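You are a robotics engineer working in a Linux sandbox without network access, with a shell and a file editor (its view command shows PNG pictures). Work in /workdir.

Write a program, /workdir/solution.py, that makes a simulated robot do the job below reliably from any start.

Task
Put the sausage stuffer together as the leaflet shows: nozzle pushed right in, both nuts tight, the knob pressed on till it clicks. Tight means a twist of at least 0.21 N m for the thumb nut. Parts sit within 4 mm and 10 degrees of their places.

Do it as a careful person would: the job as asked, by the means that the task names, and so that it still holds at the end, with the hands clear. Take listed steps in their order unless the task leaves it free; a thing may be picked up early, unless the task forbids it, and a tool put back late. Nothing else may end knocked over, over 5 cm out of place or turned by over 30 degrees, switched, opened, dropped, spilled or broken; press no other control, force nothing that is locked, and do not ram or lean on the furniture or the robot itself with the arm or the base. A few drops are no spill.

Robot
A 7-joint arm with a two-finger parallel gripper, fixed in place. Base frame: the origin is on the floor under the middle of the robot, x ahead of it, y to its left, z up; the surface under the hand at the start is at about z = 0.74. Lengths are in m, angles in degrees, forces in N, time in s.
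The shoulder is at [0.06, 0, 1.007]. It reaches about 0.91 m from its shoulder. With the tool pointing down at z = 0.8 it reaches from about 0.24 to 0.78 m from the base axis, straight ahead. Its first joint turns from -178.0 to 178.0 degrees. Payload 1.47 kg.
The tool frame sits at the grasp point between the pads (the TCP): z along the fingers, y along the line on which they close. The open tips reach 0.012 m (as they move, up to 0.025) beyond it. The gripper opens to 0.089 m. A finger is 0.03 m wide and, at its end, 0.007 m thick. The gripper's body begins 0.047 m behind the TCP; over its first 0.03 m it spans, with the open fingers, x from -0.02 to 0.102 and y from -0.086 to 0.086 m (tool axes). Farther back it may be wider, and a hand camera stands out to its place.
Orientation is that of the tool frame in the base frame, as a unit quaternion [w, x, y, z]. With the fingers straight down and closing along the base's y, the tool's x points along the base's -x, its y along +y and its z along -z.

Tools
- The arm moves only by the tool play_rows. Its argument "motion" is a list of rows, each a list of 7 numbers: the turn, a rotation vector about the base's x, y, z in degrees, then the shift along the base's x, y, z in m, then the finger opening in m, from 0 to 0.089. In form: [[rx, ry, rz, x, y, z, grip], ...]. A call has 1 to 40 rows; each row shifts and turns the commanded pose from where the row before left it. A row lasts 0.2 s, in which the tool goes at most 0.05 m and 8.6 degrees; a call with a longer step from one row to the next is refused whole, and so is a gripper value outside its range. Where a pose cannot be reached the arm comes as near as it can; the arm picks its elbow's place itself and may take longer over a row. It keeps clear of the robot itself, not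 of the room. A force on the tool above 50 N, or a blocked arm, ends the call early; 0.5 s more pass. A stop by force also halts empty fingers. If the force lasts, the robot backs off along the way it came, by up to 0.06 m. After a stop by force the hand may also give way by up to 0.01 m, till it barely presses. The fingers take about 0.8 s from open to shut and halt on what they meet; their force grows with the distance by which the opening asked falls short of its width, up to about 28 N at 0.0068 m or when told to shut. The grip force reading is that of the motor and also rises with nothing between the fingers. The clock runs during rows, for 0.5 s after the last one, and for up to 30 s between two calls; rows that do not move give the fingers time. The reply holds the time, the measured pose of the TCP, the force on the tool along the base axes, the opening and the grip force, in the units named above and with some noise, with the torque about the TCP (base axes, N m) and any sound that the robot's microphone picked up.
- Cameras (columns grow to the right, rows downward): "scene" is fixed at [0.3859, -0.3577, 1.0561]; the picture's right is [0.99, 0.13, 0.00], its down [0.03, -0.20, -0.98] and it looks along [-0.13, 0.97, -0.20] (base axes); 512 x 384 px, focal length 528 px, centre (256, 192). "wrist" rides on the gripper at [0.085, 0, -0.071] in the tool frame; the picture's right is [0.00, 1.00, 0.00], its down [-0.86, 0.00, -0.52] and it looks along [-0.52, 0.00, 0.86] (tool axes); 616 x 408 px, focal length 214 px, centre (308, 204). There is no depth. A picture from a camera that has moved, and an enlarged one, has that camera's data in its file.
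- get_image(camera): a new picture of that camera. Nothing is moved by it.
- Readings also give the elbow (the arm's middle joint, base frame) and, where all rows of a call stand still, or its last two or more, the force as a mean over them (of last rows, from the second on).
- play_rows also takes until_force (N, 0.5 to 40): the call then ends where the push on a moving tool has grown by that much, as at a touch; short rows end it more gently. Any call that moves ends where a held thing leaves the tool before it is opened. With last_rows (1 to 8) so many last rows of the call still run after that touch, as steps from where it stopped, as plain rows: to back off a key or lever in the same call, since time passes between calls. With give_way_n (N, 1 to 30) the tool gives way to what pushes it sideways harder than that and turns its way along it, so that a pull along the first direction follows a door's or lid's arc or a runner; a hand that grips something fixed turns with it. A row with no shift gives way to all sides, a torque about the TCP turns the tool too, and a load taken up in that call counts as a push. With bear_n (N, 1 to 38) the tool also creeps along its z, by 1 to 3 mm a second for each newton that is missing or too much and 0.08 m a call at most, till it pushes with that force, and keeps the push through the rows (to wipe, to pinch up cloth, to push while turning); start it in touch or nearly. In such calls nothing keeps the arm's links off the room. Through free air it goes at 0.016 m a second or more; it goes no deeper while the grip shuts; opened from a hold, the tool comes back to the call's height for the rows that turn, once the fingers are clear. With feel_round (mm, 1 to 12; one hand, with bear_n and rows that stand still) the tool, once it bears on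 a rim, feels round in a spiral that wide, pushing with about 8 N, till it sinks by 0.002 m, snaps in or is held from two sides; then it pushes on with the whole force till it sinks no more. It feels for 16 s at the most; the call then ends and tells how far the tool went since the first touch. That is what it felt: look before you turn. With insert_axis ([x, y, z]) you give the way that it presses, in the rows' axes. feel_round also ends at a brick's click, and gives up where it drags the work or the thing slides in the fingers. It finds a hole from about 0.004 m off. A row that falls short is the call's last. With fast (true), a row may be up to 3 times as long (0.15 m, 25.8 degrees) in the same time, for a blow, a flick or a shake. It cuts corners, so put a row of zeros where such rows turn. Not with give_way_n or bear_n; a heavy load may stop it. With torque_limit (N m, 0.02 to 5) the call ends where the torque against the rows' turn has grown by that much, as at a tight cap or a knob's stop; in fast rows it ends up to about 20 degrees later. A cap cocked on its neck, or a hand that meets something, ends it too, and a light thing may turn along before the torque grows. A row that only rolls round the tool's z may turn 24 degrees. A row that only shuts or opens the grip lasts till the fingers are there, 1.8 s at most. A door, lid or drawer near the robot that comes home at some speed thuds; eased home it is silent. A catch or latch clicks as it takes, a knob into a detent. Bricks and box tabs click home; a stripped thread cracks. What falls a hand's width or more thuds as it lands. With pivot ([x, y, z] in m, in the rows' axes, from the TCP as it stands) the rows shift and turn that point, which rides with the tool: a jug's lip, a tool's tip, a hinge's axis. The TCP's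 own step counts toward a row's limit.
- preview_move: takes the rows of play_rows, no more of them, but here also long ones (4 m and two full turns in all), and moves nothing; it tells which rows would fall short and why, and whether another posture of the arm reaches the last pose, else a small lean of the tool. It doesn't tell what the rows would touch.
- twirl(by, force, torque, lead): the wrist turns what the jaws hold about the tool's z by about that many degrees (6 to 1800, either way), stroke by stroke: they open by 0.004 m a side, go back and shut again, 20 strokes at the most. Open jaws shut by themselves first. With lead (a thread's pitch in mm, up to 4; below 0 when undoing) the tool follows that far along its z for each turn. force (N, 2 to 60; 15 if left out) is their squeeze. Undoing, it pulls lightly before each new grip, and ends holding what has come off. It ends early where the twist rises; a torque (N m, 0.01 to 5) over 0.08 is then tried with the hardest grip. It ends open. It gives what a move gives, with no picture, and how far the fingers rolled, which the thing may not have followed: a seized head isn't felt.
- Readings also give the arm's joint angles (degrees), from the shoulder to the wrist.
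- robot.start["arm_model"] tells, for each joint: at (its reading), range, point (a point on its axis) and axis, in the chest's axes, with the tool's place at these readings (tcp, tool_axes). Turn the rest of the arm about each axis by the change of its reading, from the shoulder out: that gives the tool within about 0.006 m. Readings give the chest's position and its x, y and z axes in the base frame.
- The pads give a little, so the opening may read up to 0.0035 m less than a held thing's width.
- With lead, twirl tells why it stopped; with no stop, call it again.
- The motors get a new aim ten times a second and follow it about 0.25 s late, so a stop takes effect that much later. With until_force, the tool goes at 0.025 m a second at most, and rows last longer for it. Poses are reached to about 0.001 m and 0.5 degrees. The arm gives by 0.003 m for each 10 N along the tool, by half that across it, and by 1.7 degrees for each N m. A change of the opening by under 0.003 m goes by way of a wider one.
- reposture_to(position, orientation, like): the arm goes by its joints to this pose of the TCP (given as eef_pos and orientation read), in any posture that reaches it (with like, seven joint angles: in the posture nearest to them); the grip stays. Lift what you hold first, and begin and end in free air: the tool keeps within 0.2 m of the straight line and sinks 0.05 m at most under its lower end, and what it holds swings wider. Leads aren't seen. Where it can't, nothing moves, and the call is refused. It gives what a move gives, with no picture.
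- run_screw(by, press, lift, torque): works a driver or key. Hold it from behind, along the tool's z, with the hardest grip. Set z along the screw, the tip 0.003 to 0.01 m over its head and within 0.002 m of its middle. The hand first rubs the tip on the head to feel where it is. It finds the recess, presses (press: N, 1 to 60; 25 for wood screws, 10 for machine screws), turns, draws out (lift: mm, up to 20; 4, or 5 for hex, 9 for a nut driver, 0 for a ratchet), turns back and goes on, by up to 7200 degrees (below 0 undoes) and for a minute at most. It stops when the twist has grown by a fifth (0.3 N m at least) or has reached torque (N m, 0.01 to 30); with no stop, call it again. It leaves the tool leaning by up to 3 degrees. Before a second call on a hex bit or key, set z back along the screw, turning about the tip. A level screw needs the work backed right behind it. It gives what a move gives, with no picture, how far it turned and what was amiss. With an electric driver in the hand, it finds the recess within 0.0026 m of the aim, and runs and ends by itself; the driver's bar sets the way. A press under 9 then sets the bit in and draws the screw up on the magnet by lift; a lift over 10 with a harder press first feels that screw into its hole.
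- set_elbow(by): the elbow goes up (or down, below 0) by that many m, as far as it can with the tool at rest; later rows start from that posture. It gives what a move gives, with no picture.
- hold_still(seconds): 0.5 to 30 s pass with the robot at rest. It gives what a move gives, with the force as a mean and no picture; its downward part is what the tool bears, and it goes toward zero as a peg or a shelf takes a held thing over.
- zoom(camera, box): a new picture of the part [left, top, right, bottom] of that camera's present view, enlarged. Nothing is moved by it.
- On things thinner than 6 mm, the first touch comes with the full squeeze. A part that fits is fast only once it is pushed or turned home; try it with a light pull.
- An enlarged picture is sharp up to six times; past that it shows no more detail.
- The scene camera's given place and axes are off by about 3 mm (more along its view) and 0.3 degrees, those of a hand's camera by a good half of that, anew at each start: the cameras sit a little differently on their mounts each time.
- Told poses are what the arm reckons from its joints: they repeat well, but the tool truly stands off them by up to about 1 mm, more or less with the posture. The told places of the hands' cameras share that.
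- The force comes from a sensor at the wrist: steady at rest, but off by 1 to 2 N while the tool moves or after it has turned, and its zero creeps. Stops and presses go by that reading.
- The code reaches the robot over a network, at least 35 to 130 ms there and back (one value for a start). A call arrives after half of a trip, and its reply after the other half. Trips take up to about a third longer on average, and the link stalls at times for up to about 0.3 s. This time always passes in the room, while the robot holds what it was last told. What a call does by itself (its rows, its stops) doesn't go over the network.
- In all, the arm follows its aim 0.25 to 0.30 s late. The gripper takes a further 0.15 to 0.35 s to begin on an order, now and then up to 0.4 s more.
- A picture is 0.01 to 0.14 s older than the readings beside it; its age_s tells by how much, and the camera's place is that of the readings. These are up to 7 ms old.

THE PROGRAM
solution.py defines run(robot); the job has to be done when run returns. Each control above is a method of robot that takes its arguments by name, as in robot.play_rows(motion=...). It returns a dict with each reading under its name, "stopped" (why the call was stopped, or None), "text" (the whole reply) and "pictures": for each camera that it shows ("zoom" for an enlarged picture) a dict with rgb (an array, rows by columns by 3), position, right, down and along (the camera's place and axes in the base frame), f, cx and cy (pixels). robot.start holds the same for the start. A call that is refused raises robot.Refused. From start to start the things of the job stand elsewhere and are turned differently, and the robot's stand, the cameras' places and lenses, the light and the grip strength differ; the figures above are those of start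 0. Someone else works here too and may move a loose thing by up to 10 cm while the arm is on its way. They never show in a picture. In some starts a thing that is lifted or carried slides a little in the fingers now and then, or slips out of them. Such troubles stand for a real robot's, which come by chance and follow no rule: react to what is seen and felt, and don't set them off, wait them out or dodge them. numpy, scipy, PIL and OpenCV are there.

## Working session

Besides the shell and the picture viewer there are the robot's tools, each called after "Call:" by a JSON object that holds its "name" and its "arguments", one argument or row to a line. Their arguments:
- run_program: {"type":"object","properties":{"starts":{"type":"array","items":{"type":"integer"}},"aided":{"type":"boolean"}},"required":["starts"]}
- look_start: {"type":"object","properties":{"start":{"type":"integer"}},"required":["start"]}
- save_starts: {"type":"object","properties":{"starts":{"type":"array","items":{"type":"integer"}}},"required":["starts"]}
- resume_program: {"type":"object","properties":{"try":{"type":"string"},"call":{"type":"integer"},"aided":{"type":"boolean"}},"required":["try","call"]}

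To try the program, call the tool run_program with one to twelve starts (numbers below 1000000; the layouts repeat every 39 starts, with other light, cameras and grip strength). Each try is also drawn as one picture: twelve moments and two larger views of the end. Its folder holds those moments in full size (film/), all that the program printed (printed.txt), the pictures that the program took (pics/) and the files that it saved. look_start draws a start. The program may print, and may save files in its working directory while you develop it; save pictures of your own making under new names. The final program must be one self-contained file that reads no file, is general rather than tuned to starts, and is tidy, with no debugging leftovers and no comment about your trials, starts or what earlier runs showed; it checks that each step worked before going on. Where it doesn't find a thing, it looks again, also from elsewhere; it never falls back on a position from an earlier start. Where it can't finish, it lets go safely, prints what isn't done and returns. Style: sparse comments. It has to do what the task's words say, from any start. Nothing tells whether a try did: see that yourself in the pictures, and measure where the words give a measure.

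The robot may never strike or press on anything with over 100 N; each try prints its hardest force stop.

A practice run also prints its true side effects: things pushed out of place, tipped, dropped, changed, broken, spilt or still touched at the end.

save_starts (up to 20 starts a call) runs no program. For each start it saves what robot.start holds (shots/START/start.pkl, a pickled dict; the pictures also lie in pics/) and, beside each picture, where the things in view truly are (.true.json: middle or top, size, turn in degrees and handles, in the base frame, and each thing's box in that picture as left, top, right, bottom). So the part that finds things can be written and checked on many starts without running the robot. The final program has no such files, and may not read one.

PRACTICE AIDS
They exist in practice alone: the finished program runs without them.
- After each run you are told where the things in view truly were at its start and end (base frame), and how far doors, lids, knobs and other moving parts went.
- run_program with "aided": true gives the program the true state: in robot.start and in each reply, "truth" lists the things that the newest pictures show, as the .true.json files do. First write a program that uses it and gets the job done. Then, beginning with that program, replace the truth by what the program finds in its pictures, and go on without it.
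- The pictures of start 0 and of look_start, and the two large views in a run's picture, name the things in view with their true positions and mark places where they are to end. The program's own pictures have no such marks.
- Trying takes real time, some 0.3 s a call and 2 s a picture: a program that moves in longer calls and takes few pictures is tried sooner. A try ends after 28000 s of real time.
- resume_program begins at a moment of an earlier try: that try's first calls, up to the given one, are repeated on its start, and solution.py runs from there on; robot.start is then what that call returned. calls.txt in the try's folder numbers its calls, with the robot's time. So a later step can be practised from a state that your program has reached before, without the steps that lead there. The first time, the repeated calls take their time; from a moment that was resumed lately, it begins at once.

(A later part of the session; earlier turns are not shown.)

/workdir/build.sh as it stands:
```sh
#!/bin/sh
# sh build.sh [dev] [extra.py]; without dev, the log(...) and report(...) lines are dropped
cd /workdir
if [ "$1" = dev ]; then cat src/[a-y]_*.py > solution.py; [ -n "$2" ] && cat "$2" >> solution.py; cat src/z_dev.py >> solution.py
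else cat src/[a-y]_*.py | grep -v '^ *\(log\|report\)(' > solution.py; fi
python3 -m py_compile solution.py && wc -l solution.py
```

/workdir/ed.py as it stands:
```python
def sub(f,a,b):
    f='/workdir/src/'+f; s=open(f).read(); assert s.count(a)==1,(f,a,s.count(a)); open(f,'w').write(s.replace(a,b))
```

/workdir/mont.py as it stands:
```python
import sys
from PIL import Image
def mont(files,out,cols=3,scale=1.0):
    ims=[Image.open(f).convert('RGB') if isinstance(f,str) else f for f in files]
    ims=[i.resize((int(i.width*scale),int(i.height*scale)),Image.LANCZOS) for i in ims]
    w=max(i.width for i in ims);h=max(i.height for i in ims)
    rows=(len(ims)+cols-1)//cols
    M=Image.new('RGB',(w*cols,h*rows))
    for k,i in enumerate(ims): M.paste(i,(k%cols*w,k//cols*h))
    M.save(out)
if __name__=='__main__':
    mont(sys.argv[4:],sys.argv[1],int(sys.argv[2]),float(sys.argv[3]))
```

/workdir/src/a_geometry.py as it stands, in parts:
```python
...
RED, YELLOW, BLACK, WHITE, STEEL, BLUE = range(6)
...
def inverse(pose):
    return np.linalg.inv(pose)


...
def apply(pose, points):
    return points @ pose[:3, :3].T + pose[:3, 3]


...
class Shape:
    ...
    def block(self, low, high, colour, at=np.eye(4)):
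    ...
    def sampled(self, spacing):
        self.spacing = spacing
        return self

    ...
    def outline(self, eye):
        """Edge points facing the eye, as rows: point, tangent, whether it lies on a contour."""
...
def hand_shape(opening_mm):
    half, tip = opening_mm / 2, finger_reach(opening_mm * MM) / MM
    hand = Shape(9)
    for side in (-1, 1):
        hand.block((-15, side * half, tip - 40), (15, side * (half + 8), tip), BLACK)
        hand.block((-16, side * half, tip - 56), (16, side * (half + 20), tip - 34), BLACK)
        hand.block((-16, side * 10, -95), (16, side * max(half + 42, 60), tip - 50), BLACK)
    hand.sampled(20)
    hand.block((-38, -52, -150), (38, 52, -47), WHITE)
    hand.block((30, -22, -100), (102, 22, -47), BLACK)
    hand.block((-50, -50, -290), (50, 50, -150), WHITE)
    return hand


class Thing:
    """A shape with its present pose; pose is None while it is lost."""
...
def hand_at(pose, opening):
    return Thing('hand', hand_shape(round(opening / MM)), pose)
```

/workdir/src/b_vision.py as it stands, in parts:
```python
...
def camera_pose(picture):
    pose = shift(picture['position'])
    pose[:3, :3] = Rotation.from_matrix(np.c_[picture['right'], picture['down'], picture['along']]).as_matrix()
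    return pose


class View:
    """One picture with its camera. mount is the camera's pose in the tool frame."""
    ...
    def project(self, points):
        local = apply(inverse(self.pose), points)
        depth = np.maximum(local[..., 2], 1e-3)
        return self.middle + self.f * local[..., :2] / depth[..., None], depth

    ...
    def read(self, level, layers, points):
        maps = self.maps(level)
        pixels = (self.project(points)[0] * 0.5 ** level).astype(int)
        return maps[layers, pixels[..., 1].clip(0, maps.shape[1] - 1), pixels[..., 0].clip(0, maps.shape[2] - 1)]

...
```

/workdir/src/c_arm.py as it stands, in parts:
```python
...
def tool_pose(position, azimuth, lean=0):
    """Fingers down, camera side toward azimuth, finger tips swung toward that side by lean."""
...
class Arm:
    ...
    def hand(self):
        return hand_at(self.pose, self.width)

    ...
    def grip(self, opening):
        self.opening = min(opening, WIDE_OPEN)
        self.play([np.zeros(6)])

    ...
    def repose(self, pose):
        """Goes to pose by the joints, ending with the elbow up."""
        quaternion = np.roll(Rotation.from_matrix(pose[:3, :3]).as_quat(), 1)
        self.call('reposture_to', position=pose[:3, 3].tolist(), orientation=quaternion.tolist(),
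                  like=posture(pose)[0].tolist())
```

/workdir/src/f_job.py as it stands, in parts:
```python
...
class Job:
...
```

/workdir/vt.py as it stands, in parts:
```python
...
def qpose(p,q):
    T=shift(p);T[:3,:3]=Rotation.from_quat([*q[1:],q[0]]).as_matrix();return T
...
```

View /workdir/runs/019_start18/film.png

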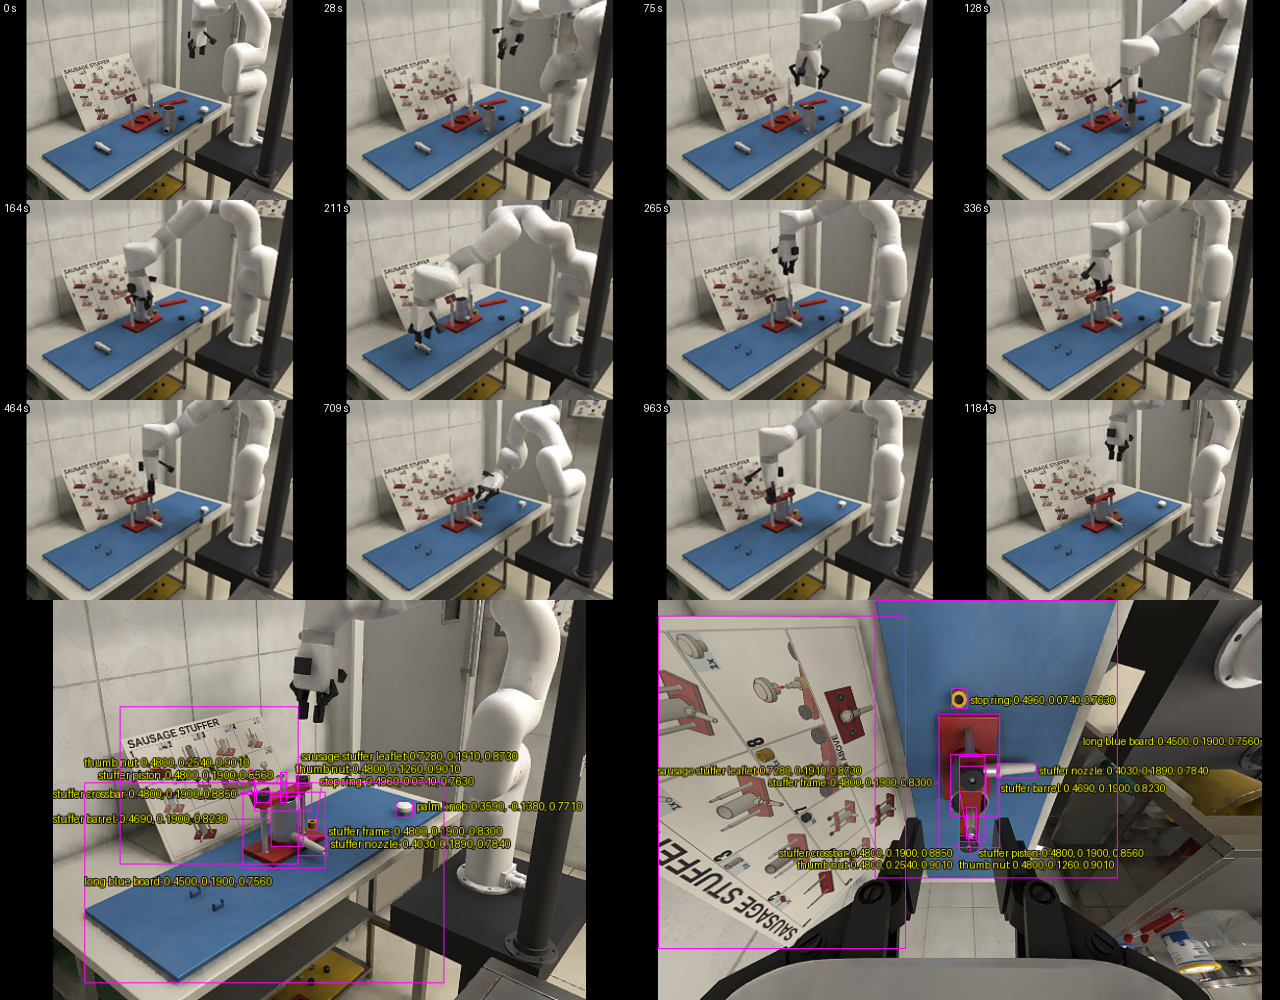

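```bash
cd /workdir && sed -n 527,560p runs/019_start18/log.txt | cut -c1-220; echo ......; sed -n 306,526p runs/019_start18/log.txt | grep -v "pic wrist\|views_round" | cut -c1-190 | head -120
```

```text
STEP stop ring on the rod
  #347 go<travel<take t=984/1341 p=[0.497, 0.0724, 0.8202] F=[-1.0, -0.4, 5.6] g=0.04 q=[4, 8, 2, 134, 17, 37, 82] 
  #348 pic wrist f=1269 look<refit<take
   @ stop ring refit 0.92 moved 1.1 c=[496.7  73.  762.9] tilt=0.0 yaw=-0.0 ERR=[ 0.7 -1.  -0.1] true tilt=0 yaw=-8.0
  #349 pic wrist f=214 look<check_surroundings<take
  #350 take<carry<bring t=986/1349 p=[0.4972, 0.0722, 0.8203] F=[-1.8, 1.1, 6.3] g=0.04 q=[4, 8, 2, 134, 17, 37, 83] 
  #351 feel<take<carry t=987/1350 p=[0.4968, 0.0715, 0.8199] F=[-1.2, -1.6, 0.6] g=0.04 q=[4, 8, 2, 135, 17, 37, 82] stopped in row 3: the force on the tool changed by as much as was aske
  #352 nudge<withdraw<attempt t=990/1354 p=[0.4962, 0.0716, 1.0601] F=[0.0, -0.1, 0.1] g=0.04 q=[3, -8, 1, 111, 11, 76, 92] 
  #353 go<travel<overlook t=994/1357 p=[0.4096, -0.0579, 1.0505] F=[-0.1, -0.1, 0.1] g=0.04 q=[8, -39, -15, 140, -9, 62, -1] 
  #354 pic wrist f=320 look<locate<attempt
  #355 go<travel<overlook t=998/1361 p=[0.4091, 0.1921, 1.0501] F=[0.1, -0.1, 0.2] g=0.04 q=[19, -27, 12, 132, -3, 61, 32] 
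  #356 pic wrist f=319 look<locate<attempt
  #357 go<travel<overlook t=1002/1365 p=[0.4091, 0.442, 1.0497] F=[0.1, 0.0, -0.1] g=0.04 q=[29, 11, 31, 94, -20, 70, 65] 
  #358 pic wrist f=319 look<locate<attempt
   @ stop ring candidate 0.81 c=[496.8  73.9 762.9] tilt=0.0 yaw=0.0 ERR=[ 0.8 -0.1 -0.1] true tilt=0 yaw=-8.0
  #359 go<travel<views_round t=1007/1371 p=[0.4969, 0.075, 0.9841] F=[0.4, -0.3, 0.2] g=0.04 q=[3, -6, 6, 120, 0, 66, 80] 
  #360 grip<views_round<study t=1009/1373 p=[0.4969, 0.0748, 0.9838] F=[0.2, -0.5, 0.3] g=0.0876 q=[3, -6, 6, 120, 0, 66, 80] 
  #361 pic wrist f=1286 look<views_round<study
  #362 go<travel<views_round t=1014/1378 p=[0.497, 0.0743, 0.9841] F=[-0.2, -0.3, 0.3] g=0.0881 q=[10, -6, 0, 121, 0, 65, -80] 
  #363 pic wrist f=1287 look<views_round<study
   free fit -0.14 14.8
   @ stop ring studied 0.94 c=[496.4  73.9 762.9] tilt=0.0 yaw=0.0 ERR=[ 0.4 -0.1 -0.1] true tilt=0 yaw=-8.0
  #364 go<travel<take t=1022/1388 p=[0.4974, 0.074, 0.8212] F=[-0.2, -0.4, 6.0] g=0.04 q=[4, 8, 2, 134, 16, 38, 84] 
  #365 pic wrist f=1268 look<refit<take
   @ stop ring refit 0.91 moved 0.8 c=[497.   73.3 762.9] tilt=0.0 yaw=0.0 ERR=[ 1.  -0.7 -0.1] true tilt=0 yaw=-8.0
  #366 pic wrist f=214 look<check_surroundings<take
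  #367 take<carry<bring t=1024/1395 p=[0.4978, 0.074, 0.8211] F=[-2.2, -0.1, 7.2] g=0.04 q=[4, 8, 2, 134, 16, 38, 84] 
  #368 feel<take<carry t=1025/1397 p=[0.4977, 0.0736, 0.821] F=[-0.1, -0.3, 0.3] g=0.04 q=[4, 8, 2, 134, 16, 37, 84] stopped in row 2: the force on the tool changed by as much as was aske
  #369 nudge<withdraw<attempt t=1029/1400 p=[0.4969, 0.0736, 1.0561] F=[0.0, 0.1, -0.3] g=0.04 q=[3, -8, 1, 111, 10, 76, 92] 
  #370 go<travel<overlook t=1032/1402 p=[0.4092, -0.0575, 1.0501] F=[-0.2, -0.1, -0.1] g=0.04 q=[8, -39, -15, 141, -10, 62, -1] 
  #371 pic wrist f=322 look<locate<attempt
  #372 go<travel<overlook t=1036/1405 p=[0.4096, 0.1921, 1.0499] F=[-0.2, 0.2, -0.1] g=0.04 q=[20, -27, 12, 132, -3, 61, 32] 
  #373 pic wrist f=320 look<locate<attempt
  #374 go<travel<overlook t=1040/1410 p=[0.4099, 0.442, 1.05] F=[-0.2, 0.3, -0.2] g=0.04 q=[29, 11, 30, 94, -20, 70, 65] 
......
STEP second nut tight
  #197 go<travel<take t=566/792 p=[0.2773, -0.0148, 0.8156] F=[0.1, 0.1, -0.2] g=0.046 q=[9, -28, -13, 169, -11, 49, -6] 
   @ second nut refit 0.66 moved 1.2 c=[285.5 -13.9 754.2] tilt=90.0 yaw=-78.1 ERR=[0.5 0.1 0.2] true tilt=90 yaw=102.0
  #200 take<carry<bring t=568/795 p=[0.2782, -0.0155, 0.8147] F=[-0.5, 0.0, 0.0] g=0.046 q=[9, -28, -13, 169, -11, 49, -6] 
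  #201 feel<take<carry t=570/798 p=[0.2777, -0.0154, 0.7688] F=[0.0, -0.2, -0.1] g=0.046 q=[9, -16, -14, 171, -11, 35, -6] 
  #202 grip<take<carry t=572/799 p=[0.2775, -0.0154, 0.7688] F=[0.1, -0.5, -0.2] g=0.0297 q=[9, -16, -14, 171, -11, 35, -6] 
   @ second nut gripped, 84 edges c=[285.5 -13.7 754.2] tilt=90.0 yaw=-78.3 ERR=[0.5 0.3 0.2] true tilt=90 yaw=102.0
  #204 nudge<lift<carry t=574/803 p=[0.2775, -0.0156, 0.7997] F=[0.3, -0.3, -0.1] g=0.0297 q=[9, -24, -13, 170, -11, 44, -6] 
   hold second nut 0.93 [0. 0. 0.] [ 0. -0.  0.]
   @ second nut held c=[285.5 -13.9 785.1] tilt=90.0 yaw=-78.3 ERR=[0.5 0.1 0.1] true tilt=90 yaw=102.0
  #206 go<travel<insert t=577/809 p=[0.4051, -0.0261, 0.7978] F=[0.2, 0.2, -0.2] g=0.0297 q=[14, 0, -14, 148, -13, 39, -19] 
   hold second nut 0.85 [ 0. -0.  0.] [-0.  0.  0.]
   @ second nut held c=[412.7 -22.9 783.3] tilt=90.1 yaw=-60.0 ERR=[0.7 0.1 0.3] true tilt=90 yaw=120.0
  #208 place_exactly<insert<carry t=578/812 p=[0.4045, -0.0264, 0.7936] F=[0.1, -0.3, -0.2] g=0.0297 q=[14, 0, -14, 148, -13, 39, -19] 
  #209 feel<slide_in<insert t=580/815 p=[0.4047, -0.0263, 0.7828] F=[0.2, 0.2, 0.5] g=0.0297 q=[13, 2, -14, 148, -13, 36, -19] stopped in row 7: the force on the tool changed by as much as w
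   short second nut -0.6
  #210 grip<release<carry t=581/817 p=[0.4047, -0.0263, 0.7828] F=[0.2, 0.1, 0.0] g=0.0497 q=[13, 2, -14, 148, -13, 36, -19] 
  #211 nudge<release<carry t=583/819 p=[0.4046, -0.0263, 0.8259] F=[0.1, -0.1, 0.1] g=0.0497 q=[13, -5, -14, 147, -14, 45, -20] 
   @ second nut studied 0.70 c=[413.1 -23.4 768.7] tilt=90.4 yaw=-60.0 ERR=[ 1.1 -0.4  0.7] true tilt=90 yaw=120.0
  #217 go<travel<take t=598/833 p=[0.3118, -0.0861, 0.8289] F=[0.4, 0.0, 0.2] g=0.0616 q=[-3, -28, -18, 167, -13, 41, 21] 
   @ knob refit 0.74 moved 0.6 c=[312.5 -86.3 771. ] tilt=0.0 yaw=0.0 ERR=[ 0.5 -0.3  0. ] true tilt=0 yaw=57.0
  #220 take<carry<park t=599/836 p=[0.3127, -0.0868, 0.8289] F=[0.3, 0.1, -0.2] g=0.0616 q=[-3, -28, -18, 167, -13, 40, 21] 
  #221 feel<take<carry t=602/839 p=[0.3122, -0.0866, 0.7809] F=[0.1, 0.1, 0.3] g=0.0616 q=[-2, -16, -20, 169, -12, 26, 20] 
  #222 grip<take<carry t=604/841 p=[0.3126, -0.0866, 0.7811] F=[0.5, 0.1, 0.3] g=0.0416 q=[-2, -16, -20, 169, -12, 26, 20] 
   @ knob gripped, 69 edges c=[312.4 -86.5 771. ] tilt=0.3 yaw=0.0 ERR=[ 0.4 -0.5  0. ] true tilt=0 yaw=57.0
  #224 nudge<lift<carry t=606/846 p=[0.3122, -0.0872, 0.8109] F=[0.2, 0.0, -0.3] g=0.0416 q=[-3, -24, -18, 168, -13, 35, 20] 
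   hold knob 0.97 [ 0.  0. -0.] [ 0.  0. -0.]
   @ knob held c=[312.  -87.1 800.8] tilt=0.3 yaw=0.0 ERR=[-0.  -1.1 -0.2] true tilt=0 yaw=57.0
  #226 go<travel<insert t=608/849 p=[0.3597, -0.1391, 0.7962] F=[0.1, 0.2, 0.0] g=0.0416 q=[-1, -7, -24, 157, -6, 30, 10] 
   hold knob 0.94 [ 0.  0. -0.] [0. 0. 0.]
   @ knob held c=[ 359.5 -139.   786.1] tilt=0.3 yaw=0.0 ERR=[ 0.5 -1.   0.1] true tilt=0 yaw=57.0
  #228 place_exactly<insert<carry t=609/851 p=[0.3598, -0.139, 0.791] F=[0.3, 0.0, -0.2] g=0.0416 q=[-1, -6, -25, 157, -6, 29, 9] 
  #229 feel<slide_in<insert t=611/855 p=[0.3598, -0.1393, 0.7811] F=[-0.3, 0.5, 0.9] g=0.0416 q=[-1, -3, -25, 157, -4, 26, 8] stopped in row 8: the force on the tool changed by as much as wa
   short knob 0.0
  #230 grip<release<carry t=613/857 p=[0.3597, -0.1393, 0.7811] F=[-0.1, 0.3, 0.1] g=0.0621 q=[-1, -3, -25, 157, -4, 26, 8] 
  #231 nudge<release<carry t=614/858 p=[0.3596, -0.1387, 0.8235] F=[-0.1, 0.0, -0.1] g=0.0621 q=[-2, -12, -23, 156, -9, 36, 12] 
   @ knob refit 0.91 moved 0.4 c=[ 359.9 -138.9  771. ] tilt=0.0 yaw=0.0 ERR=[ 0.9 -0.9  0. ] true tilt=0 yaw=57.0
  #233 go<travel<take t=620/863 p=[0.4017, -0.0295, 0.8307] F=[0.1, 0.1, -0.2] g=0.0499 q=[7, -18, -12, 166, 66, 14, 82] 
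   @ second nut refit 0.94 moved 0.3 c=[413.1 -23.6 768.5] tilt=90.5 yaw=-59.9 ERR=[ 1.1 -0.6  0.5] true tilt=90 yaw=120.0
  #236 take<carry<bring t=622/866 p=[0.4018, -0.0294, 0.8309] F=[0.1, 0.1, -0.1] g=0.0499 q=[7, -18, -12, 166, 66, 14, 82] 
  #237 feel<take<carry t=625/869 p=[0.4023, -0.0298, 0.7848] F=[0.6, 0.0, -0.2] g=0.0499 q=[12, -4, -17, 160, 96, 15, 52] 
  #238 grip<take<carry t=626/871 p=[0.4023, -0.0302, 0.7847] F=[-0.2, 0.2, 0.1] g=0.0299 q=[12, -4, -17, 160, 96, 16, 52] 
   @ second nut gripped, 58 edges c=[413.3 -23.9 768.5] tilt=90.5 yaw=-60.1 ERR=[1.3 0.1 0.5] true tilt=90 yaw=120.0
  #240 nudge<lift<carry t=628/875 p=[0.4018, -0.0301, 0.8147] F=[0.1, 0.4, -0.2] g=0.0299 q=[10, -13, -16, 164, 77, 14, 71] 
   hold second nut 0.95 [-0. -0. -0.] [-0. -0.  0.]
   @ second nut held c=[412.8 -23.8 798.5] tilt=90.6 yaw=-60.0 ERR=[0.8 0.2 0.5] true tilt=90 yaw=120.0
  #242 go<travel<insert t=634/883 p=[0.4577, -0.0949, 0.7901] F=[0.2, -0.1, 0.2] g=0.0299 q=[4, 36, 6, 111, -45, 85, 156] 
   hold second nut 0.76 [-0. -0.  0.] [-0. -0.  0.]
   @ second nut held c=[ 449.6 -109.1  777.5] tilt=0.1 yaw=-30.1 ERR=[-0.4 -1.1 -0.5] true tilt=0 yaw=79.0
  #244 place_exactly<insert<carry t=635/885 p=[0.458, -0.0941, 0.7851] F=[0.0, -0.1, -0.1] g=0.0299 q=[4, 36, 6, 111, -45, 85, 157] 
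  #245 feel<slide_in<insert t=636/888 p=[0.4582, -0.0941, 0.7797] F=[0.3, 0.1, 1.3] g=0.0299 q=[5, 37, 6, 111, -45, 85, 157] stopped in row 5: the force on the tool changed by as much as was
   short second nut 4.1
   hold second nut 0.77 [ 0. -0. -0.] [0. 0. 0.]
   @ second nut held c=[ 450.1 -108.3  767.1] tilt=0.1 yaw=-30.1 ERR=[ 0.1 -1.3 -0.9] true tilt=0 yaw=79.0
  #247 grip<release<carry t=638/891 p=[0.4582, -0.0942, 0.7798] F=[0.1, -0.4, 0.7] g=0.0497 q=[5, 37, 6, 111, -45, 85, 157] 
  #248 nudge<release<carry t=639/892 p=[0.4579, -0.0939, 0.815] F=[0.4, -0.1, 0.3] g=0.0497 q=[5, 32, 6, 112, -44, 87, 154] 
   @ second nut refit 0.79 moved 0.8 c=[ 449.9 -107.8  763. ] tilt=0.0 yaw=-30.0 ERR=[-0.1 -0.8  0. ] true tilt=0 yaw=79.0
  #250 go<travel<take t=648/900 p=[0.4493, -0.1084, 0.8145] F=[-0.4, -0.1, 0.3] g=0.0497 q=[21, 4, -36, 142, 4, 35, -4] 
   @ second nut refit 0.89 moved 0.9 c=[ 450.8 -108.   763. ] tilt=0.0 yaw=-30.0 ERR=[ 0.8 -1.   0. ] true tilt=0 yaw=79.0
  #253 take<carry<bring t=649/903 p=[0.4507, -0.1085, 0.8142] F=[-0.4, -0.2, 0.5] g=0.0497 q=[21, 4, -36, 142, 5, 35, -4] 
  #254 feel<take<carry t=652/905 p=[0.45, -0.1087, 0.7807] F=[0.4, 0.2, 0.1] g=0.0497 q=[19, 10, -34, 142, 12, 30, -9] 
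  #255 grip<take<carry t=654/907 p=[0.45, -0.1087, 0.7809] F=[0.0, 0.1, 0.1] g=0.0299 q=[19, 10, -34, 142, 12, 30, -10] 
   @ second nut gripped, 52 edges c=[ 450.6 -108.7  763. ] tilt=0.3 yaw=-30.0 ERR=[ 0.6 -0.7 -0. ] true tilt=1 yaw=79.0
  #257 nudge<lift<carry t=655/911 p=[0.4502, -0.1088, 0.8112] F=[0.3, 0.0, -0.2] g=0.0299 q=[20, 4, -36, 142, 5, 35, -4] 
   hold second nut 1.0 [-0.  0.  0.] [-0. -0. -0.]
   @ second nut held c=[ 450.8 -108.8  793.3] tilt=0.3 yaw=-30.0 ERR=[ 0.8 -0.8 -0.7] true tilt=1 yaw=79.0
  #259 go<travel<insert t=660/916 p=[0.5016, 0.0419, 0.9511] F=[0.2, -0.1, -0.3] g=0.0 q=[29, -4, -24, 124, -2, 60, 1] stopped in row 17: the held thing left the tool; the commanded pose is 
  #260 nudge<withdraw<attempt t=662/918 p=[0.501, 0.0404, 1.0549] F=[0.0, 0.1, -0.3] g=0.0 q=[29, -8, -22, 110, -3, 77, 2] 
  #261 go<travel<overlook t=664/921 p=[0.4089, -0.0596, 1.0484] F=[0.4, 0.2, -0.2] g=0.0 q=[19, -40, -23, 140, -16, 64, 5] 
  #263 go<travel<overlook t=668/926 p=[0.409, 0.1904, 1.0486] F=[0.2, -0.1, 0.1] g=0.0 q=[30, -26, 2, 132, -8, 62, 36] 
  #265 go<travel<overlook t=672/930 p=[0.4088, 0.4402, 1.0487] F=[0.3, -0.1, 0.0] g=0.0 q=[40, 10, 18, 95, -16, 69, 63] 
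   @ second nut candidate 0.73 c=[522.5   1.9 763. ] tilt=180.0 yaw=-0.0 ERR=[ 0.5 -0.1  0. ] true tilt=180 yaw=68.0
   free fit 0.01 177.1
   @ second nut studied 0.72 c=[522.3   1.9 763. ] tilt=180.0 yaw=0.0 ERR=[ 0.3 -0.1  0. ] true tilt=180 yaw=68.0
  #272 go<travel<take t=709/979 p=[0.5222, -0.0102, 0.8151] F=[0.5, 0.3, -0.4] g=0.0499 q=[-6, 34, -21, 111, 61, 86, -151] 
   @ second nut refit 0.60 moved 0.6 c=[522.9   1.7 763. ] tilt=180.0 yaw=-0.0 ERR=[ 0.9 -0.3  0. ] true tilt=180 yaw=68.0
  #275 take<carry<bring t=711/982 p=[0.5221, -0.0102, 0.815] F=[0.7, 0.3, -0.3] g=0.0499 q=[-6, 34, -21, 112, 61, 86, -151] 
  #276 feel<take<carry t=714/983 p=[0.5232, -0.0099, 0.7808] F=[-0.2, 0.0, -0.1] g=0.0499 q=[-8, 39, -19, 110, 63, 84, -154] 
  #277 grip<take<carry t=715/985 p=[0.5231, -0.01, 0.7808] F=[-0.4, -0.2, 0.0] g=0.0299 q=[-8, 39, -19, 110, 63, 84, -154] 
   @ second nut gripped, 87 edges c=[523.1   1.7 763. ] tilt=179.9 yaw=0.0 ERR=[ 1.1 -0.3 -0. ] true tilt=180 yaw=68.0
  #279 nudge<lift<carry t=717/988 p=[0.5227, -0.0099, 0.8107] F=[0.1, -0.4, -0.2] g=0.0299 q=[-6, 35, -21, 111, 62, 86, -152] 
   hold second nut 1.0 [-0.  0.  0.] [-0. -0.  0.]
   @ second nut held c=[522.7   1.8 792.9] tilt=179.9 yaw=0.1 ERR=[ 0.7 -0.2 -0.1] true tilt=180 yaw=68.0
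  #281 go<travel<insert t=721/993 p=[0.5138, -0.0424, 0.7937] F=[-0.9, -0.1, 0.0] g=0.0299 q=[43, 32, -41, 116, -5, 57, -53] 
   hold second nut 0.79 [-0. -0.  0.] [0. 0. 0.]
   @ second nut held c=[504.9 -57.9 782.1] tilt=89.7 yaw=-30.0 ERR=[-0.1 -0.9  0.1] true tilt=90 yaw=-31.0
  #283 place_exactly<insert<carry t=722/995 p=[0.5136, -0.0424, 0.7897] F=[-0.8, -0.4, -0.3] g=0.0299 q=[43, 32, -41, 116, -5, 56, -53] 
  #284 place_exactly<insert<carry t=724/997 p=[0.5138, -0.0409, 0.7896] F=[-0.8, -0.6, 0.0] g=0.0299 q=[43, 33, -41, 116, -5, 56, -52] 
  #285 feel<slide_in<insert t=726/1000 p=[0.514, -0.0407, 0.7838] F=[0.0, 0.5, 0.7] g=0.0299 q=[43, 33, -40, 116, -5, 55, -52] stopped in row 7: the force on the tool changed by as much as w
   short second nut 3.2
   hold second nut 0.79 [ 0.  0. -0.] [-0.  0.  0.]
   @ second nut held c=[505.1 -56.1 772.1] tilt=89.8 yaw=-30.1 ERR=[ 0.1 -1.1  0.1] true tilt=90 yaw=-30.0
  #287 grip<release<carry t=727/1003 p=[0.514, -0.0408, 0.7838] F=[0.4, 0.4, 0.0] g=0.0497 q=[43, 33, -40, 116, -5, 55, -52] 
  #288 nudge<release<carry t=728/1004 p=[0.5138, -0.0412, 0.8289] F=[-0.1, 0.2, -0.4] g=0.0497 q=[44, 28, -42, 115, -8, 61, -52] 
   @ second nut studied 0.67 c=[507.9 -57.1 768.3] tilt=89.8 yaw=-30.8 ERR=[ 0.9 -0.1  0.3] true tilt=90 yaw=-30.0
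  #294 go<travel<take t=744/1016 p=[0.5006, -0.0691, 0.8294] F=[0.2, 0.4, -0.3] g=0.0497 q=[29, 12, -50, 135, 57, 47, 58] 
   @ second nut refit 0.90 moved 0.3 c=[508.  -57.4 768.4] tilt=90.7 yaw=-30.5 ERR=[ 1.  -0.4  0.4] true tilt=90 yaw=-30.0
  #297 take<carry<bring t=745/1019 p=[0.5007, -0.069, 0.8296] F=[0.5, 0.6, -0.1] g=0.0497 q=[29, 12, -49, 135, 57, 48, 57] 
  #298 feel<take<carry t=748/1021 p=[0.5004, -0.0686, 0.7842] F=[0.0, 0.0, -0.2] g=0.0497 q=[27, 21, -47, 134, 68, 49, 48] 
  #299 grip<take<carry t=750/1023 p=[0.5012, -0.0695, 0.7844] F=[-0.1, 0.0, -0.1] g=0.0299 q=[27, 21, -47, 134, 68, 49, 48] 
   @ second nut gripped, 60 edges c=[508.2 -57.5 768.4] tilt=90.7 yaw=-30.4 ERR=[ 1.2 -0.5  0.4] true tilt=90 yaw=-30.0
  #301 feel<lift<carry t=751/1025 p=[0.5012, -0.0695, 0.7844] F=[0.0, 0.0, 0.0] g=0.0299 q=[27, 21, -47, 134, 68, 49, 48] 
   hold second nut 1.0 [-0.  0. -0.] [0. 0. 0.]
   @ second nut held c=[508.2 -57.5 768.4] tilt=90.7 yaw=-30.4 ERR=[ 1.2 -0.5  0.4] true tilt=90 yaw=-30.0
  #303 go<travel<insert t=756/1032 p=[0.5178, -0.035, 0.79] F=[0.2, 0.0, 0.3] g=0.0299 q=[56, 67, -56, 92, 4, 84, 123] 
   hold second nut 0.66 [-0. -0.  0.] [0. 0. 0.]
   @ second nut held c=[509.3 -48.8 776.4] tilt=0.2 yaw=-30.1 ERR=[ 0.3 -0.8 -0.6] true tilt=1 yaw=-103.0
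  #305 place_exactly<insert<carry t=757/1035 p=[0.518, -0.035, 0.7857] F=[0.4, 0.1, 0.3] g=0.0299 q=[56, 67, -56, 92, 4, 83, 123] 
  #306 place_exactly<insert<carry t=758/1036 p=[0.5179, -0.035, 0.7858] F=[0.2, 0.1, 0.2] g=0.0299 q=[56, 67, -56, 92, 4, 83, 123] 
  #307 feel<slide_in<insert t=760/1039 p=[0.5178, -0.0352, 0.7795] F=[-0.3, -0.3, 0.7] g=0.0299 q=[56, 68, -55, 91, 4, 83, 123] stopped in row 7: the force on the tool changed by as much as 
   short second nut 2.8
   hold second nut 0.65 [-0.  0.  0.] [0. 0. 0.]
   @ second nut held c=[509.2 -49.  765.8] tilt=0.2 yaw=-30.3 ERR=[ 0.2 -1.  -0.2] true tilt=1 yaw=-103.0
  #309 grip<release<carry t=762/1042 p=[0.5177, -0.0352, 0.7795] F=[0.1, -0.3, 0.2] g=0.0497 q=[56, 68, -55, 91, 4, 83, 123] 
  #310 nudge<release<carry t=763/1043 p=[0.5173, -0.0345, 0.8139] F=[-0.4, -0.2, -0.2] g=0.0497 q=[57, 64, -58, 92, 3, 85, 122] 
   @ second nut refit 0.86 moved 0.4 c=[509.  -48.6 763. ] tilt=0.0 yaw=-30.0 ERR=[-0.  -0.6  0. ] true tilt=0 yaw=-104.0
  #312 go<travel<take t=772/1052 p=[0.5095, -0.0484, 0.8142] F=[-0.1, 0.0, -0.1] g=0.0497 q=[141, -13, -147, 132, -12, 38, 17] 
   @ second nut refit 0.95 moved 1.6 c=[510.6 -48.6 763. ] tilt=0.0 yaw=-30.0 ERR=[ 1.6 -0.6  0. ] true tilt=0 yaw=-104.0
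  #315 take<carry<bring t=774/1055 p=[0.5107, -0.0486, 0.8142] F=[-0.4, 0.0, 0.0] g=0.0497 q=[141, -13, -147, 131, -12, 38, 18] 
  #316 feel<take<carry t=776/1056 p=[0.5108, -0.0491, 0.7812] F=[-0.5, -0.1, -0.2] g=0.0497 q=[140, -19, -146, 132, -19, 34, 22] 
```

```bash
cd /workdir && ls runs/019_start18/film runs/019_start13/film; cat vt.py; python3 -c "
from PIL import Image
import glob
fs=sorted(glob.glob('runs/019_start18/film/*'))
print([Image.open(f).size for f in fs])"
```

```text
runs/019_start13/film:
00_0s.png
01_22s.png
02_67s.png
03_86s.png
04_112s.png
05_139s.png
06_180s.png
07_220s.png
08_264s.png
09_310s.png
10_408s.png
11_461s.png

runs/019_start18/film:
00_0s.png
01_28s.png
02_75s.png
03_128s.png
04_164s.png
05_211s.png
06_265s.png
07_336s.png
08_464s.png
09_709s.png
10_963s.png
11_1184s.png
# offline helpers
import pickle,glob,json,time,sys
src=''.join(open(f).read() for f in sorted(glob.glob('/workdir/src/[a-y]_*.py')))
exec(compile(src,'core','exec'))
from PIL import Image
from mont import mont
def qpose(p,q):
    T=shift(p);T[:3,:3]=Rotation.from_quat([*q[1:],q[0]]).as_matrix();return T
def loadview(f,mount=None):
    d=pickle.load(open(f,'rb'))
    T=qpose(d['pos'],d['quat']); mount=mount if mount is not None else d['mount'] if 'mount' in d else inverse(T)@camera_pose(d['pic'])
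    v=View(d['pic'],mount,hand_at(T,d['grip']))
    v.raw=d['pic']['rgb'];v.truth=d.get('truth');return v
SH={'frame':FRAME,'barrel':BARREL,'nozzle':NOZZLE,'piston':PISTON,'crossbar':CROSSBAR,'nut':NUT,'ring':RING,'knob':KNOB,'board':BOARD}
def from_truth(t):
    n=t['name'].split()[-1]
    if n not in SH: return None
    th=Thing(n,SH[n]); R=turn(Z*t['yaw'])
    if n=='nozzle': R=R@turn(X*90)
    elif t['tilt']>5: R=R@turn(X*t['tilt'])
    th.pose=shift(t['centre'])@R@shift(-th.middle)
    if n=='board': th.pose[2,3]=BOARD_TOP
    elif t['tilt']<5: th.pose[2,3]=t['foot_top_z'][0]
    return th
def draw(v,things,scale=2,hand=False,col=(0,255,0)):
    im=cv2.resize(v.raw,None,fx=scale,fy=scale,interpolation=cv2.INTER_CUBIC)
    for t in things:
        if t.pose is None: continue
        p,n,_=v.edge_points(t.shape,t.pose,[o for o in things if o is not t and o.pose is not None and o.name!='board'])
        for u in v.project(p)[0]: cv2.circle(im,tuple(int(x) for x in (u*scale-0.5)*8),6,col,-1,cv2.LINE_AA,3)
    if hand:
        h=v.hand; r=h.shape.outline(apply(inverse(h.pose),v.eye))
        u,d=v.project(apply(h.pose,r[:,:3]))
        for w in u[d>0.01]: cv2.circle(im,tuple(int(x) for x in w*scale),2,(255,0,255),-1)
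    return Image.fromarray(im)
[(640, 400), (640, 400), (640, 400), (640, 400), (640, 400), (640, 400), (640, 400), (640, 400), (640, 400), (640, 400), (640, 400), (640, 400)]
```

```bash
cd /workdir && cat > e6.py <<'EOF'

def run(robot):
    job = Job(robot); arm = job.arm
    for az in (0, 90, -90, 45):
        arm.repose(tool_pose(np.array([0.36, 0.15, 0.93]), az))
        arm.grip(0.04 if az != 45 else 0.088)
        robot.zoom(camera='scene', box=[60, 0, 444, 288])
    arm.repose(tool_pose(np.array([0.36, 0.15, 1.0]), 0))
EOF
sh build.sh dev e6.py
```

```text
1660 solution.py
```

Call:
{"name": "run_program", "arguments": {
  "starts": [0]
}}

```text
start 0: the program ran to its end; ended at 22 s after 13 calls; force stops 0; side effects: none; picture: runs/020_start0/film.png
truly, at the start (base frame, m): stuffer barrel middle [0.275, 0.678, 0.809], turned -20.0 degrees; stuffer nozzle middle [0.125, 0.704, 0.771], turned -45.0 degrees; stuffer piston middle [0.237, 0.469, 0.837], turned 75.0 degrees; stuffer crossbar middle [0.481, 0.413, 0.76], turned 149.0 degrees; stop ring middle [0.271, 0.383, 0.763], turned 6.0 degrees; thumb nut middle [0.345, 0.41, 0.763], turned 86.0 degrees; thumb nut middle [0.326, 0.283, 0.754], turned -45.0 degrees; palm knob middle [0.431, 0.236, 0.771], turned 105.0 degrees; stuffer frame middle [0.346, 0.544, 0.83], turned -45.0 degrees
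truly, at the end (base frame, m): stuffer barrel middle [0.275, 0.678, 0.809], turned -20.0 degrees; stuffer nozzle middle [0.125, 0.704, 0.771], turned -45.0 degrees; stuffer piston middle [0.237, 0.469, 0.837], turned 75.0 degrees; stuffer crossbar middle [0.481, 0.413, 0.76], turned 149.0 degrees; stop ring middle [0.271, 0.383, 0.763], turned 6.0 degrees; thumb nut middle [0.345, 0.41, 0.763], turned 86.0 degrees; thumb nut middle [0.326, 0.283, 0.754], turned -45.0 degrees; palm knob middle [0.431, 0.236, 0.771], turned 105.0 degrees
```

```bash
cd /workdir && cat > t_hand.py <<'EOF'
from vt import *
ims=[]
for f in sorted(glob.glob('runs/020_start0/v*.pkl')):
    d=pickle.load(open(f,'rb')); T=qpose(d['pos'],d['quat'])
    v=View(d['pic'],inverse(T)@camera_pose(d['pic']),hand_at(T,d['grip']))
    im=cv2.resize(d['pic']['rgb'],None,fx=1.5,fy=1.5,interpolation=cv2.INTER_CUBIC)
    h=v.hand; r=h.shape.outline(apply(inverse(h.pose),v.eye))
    u,dd=v.project(apply(h.pose,r[:,:3]))
    for w in u: cv2.circle(im,tuple(int(x) for x in w*1.5),2,(255,0,255),-1)
    ims.append(im); print(im.shape, v.f, np.linalg.norm(v.eye-T[:3,3]))
Image.fromarray(np.vstack([np.hstack(ims[:2]),np.hstack(ims[2:])])).save('tmp/hand.png')
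EOF
python3 t_hand.py
```

```text
(576, 768, 3) 703.4 0.5234665223297476
(576, 768, 3) 703.4 0.5236405255516422
(576, 768, 3) 703.4 0.523204663587778
(576, 768, 3) 703.4 0.5236795680566505
```

View /workdir/tmp/hand.png

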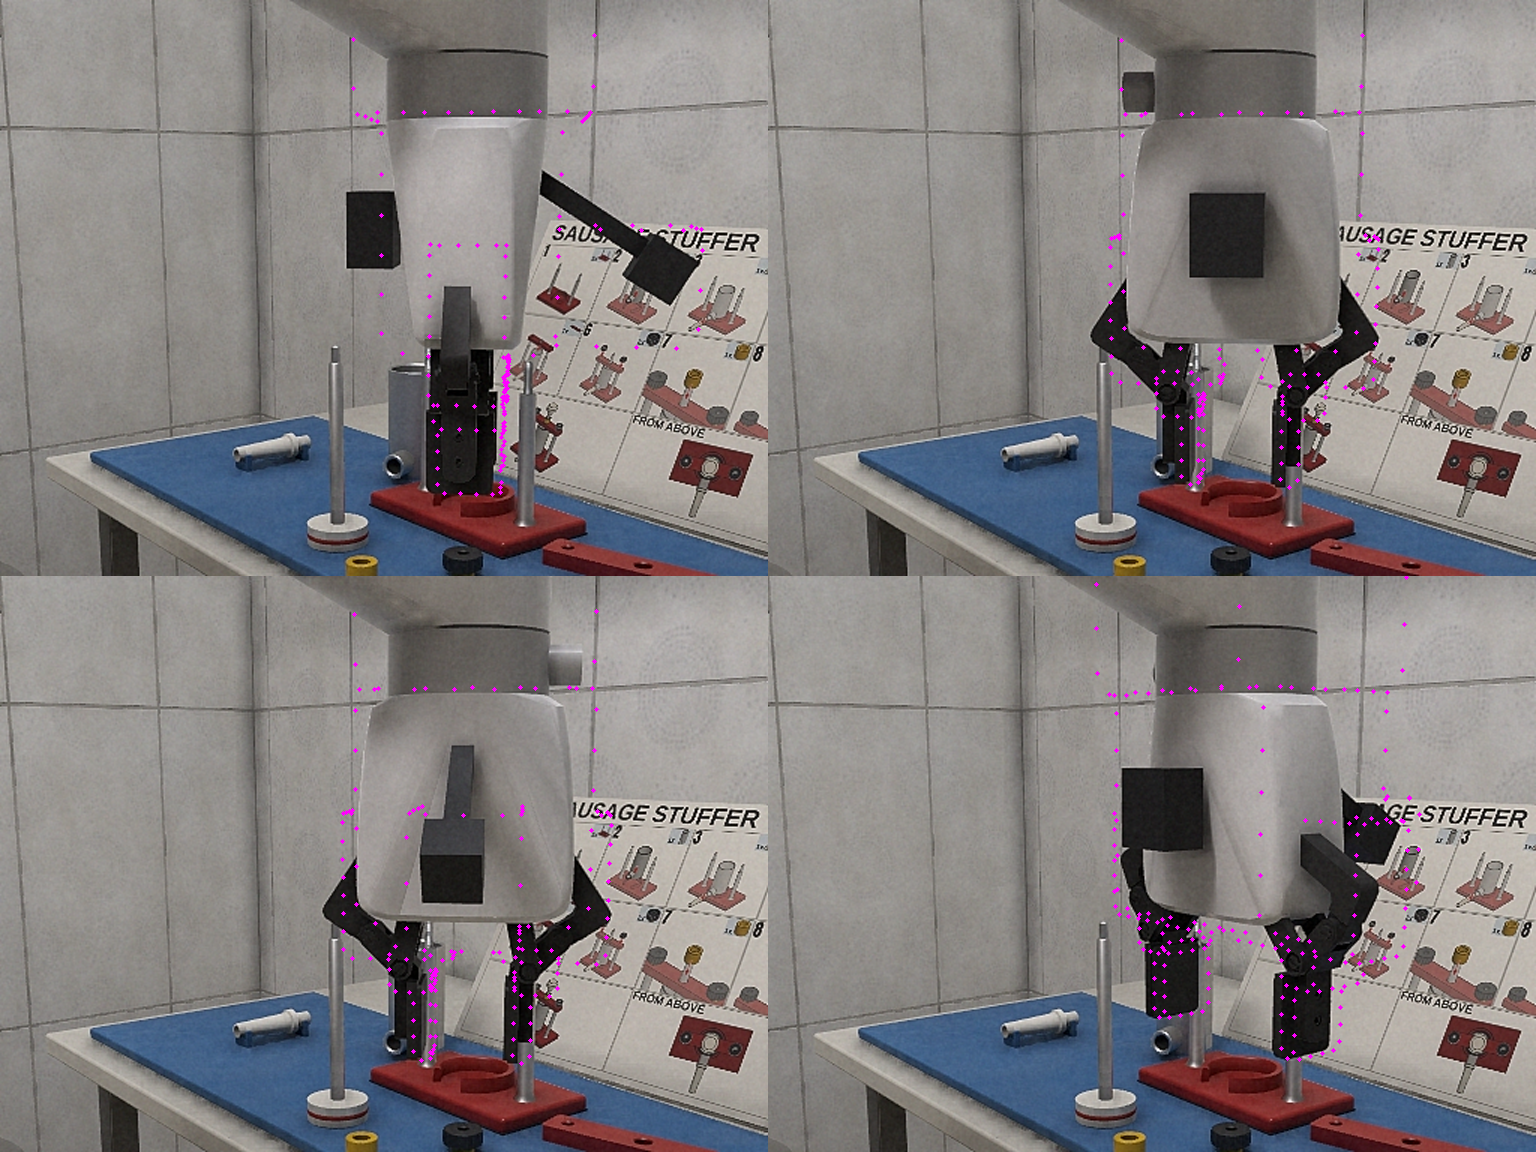

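```bash
cd /workdir && python3 - <<'EOF'
from ed import sub
sub('a_geometry.py','''    hand.sampled(20)
    hand.block((-38, -52, -150), (38, 52, -47), WHITE)
    hand.block((30, -22, -100), (102, 22, -47), BLACK)
    hand.block((-50, -50, -290), (50, 50, -150), WHITE)
''','''    hand.sampled(20)
    hand.block((-29, -52, -85), (29, 52, -47), WHITE)
    hand.block((-40, -54, -185), (40, 54, -85), WHITE)
    hand.block((-60, -19, -124), (-30, 19, -82), BLACK)
    hand.block((30, -8, -136), (90, 8, -88), BLACK)
    hand.block((72, -16, -106), (113, 16, -63), BLACK)
    hand.block((-55, -55, -290), (55, 55, -185), WHITE)
''')
EOF
sed -i 's/r=h.shape.outline(apply(inverse(h.pose),v.eye))/r=h.shape.edges[:,0]/' t_hand.py; sed -i 's/hand.sampled(20)/hand.sampled(20)/' src/a_geometry.py; python3 - <<'EOF'
s=open('/workdir/t_hand.py').read()
s=s.replace("ims=[]","exec(src[src.index('@lru_cache(maxsize=None)\\ndef hand_shape'):src.index('class Thing')].replace('sampled(20)','sampled(3)'))\nims=[]").replace(",2,(255,0,255)",",1,(255,0,255)")
open('/workdir/t_hand.py','w').write(s)
EOF
python3 t_hand.py
```

```text
(576, 768, 3) 703.4 0.5234665223297476
(576, 768, 3) 703.4 0.5236405255516422
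(576, 768, 3) 703.4 0.523204663587778
(576, 768, 3) 703.4 0.5236795680566505
```

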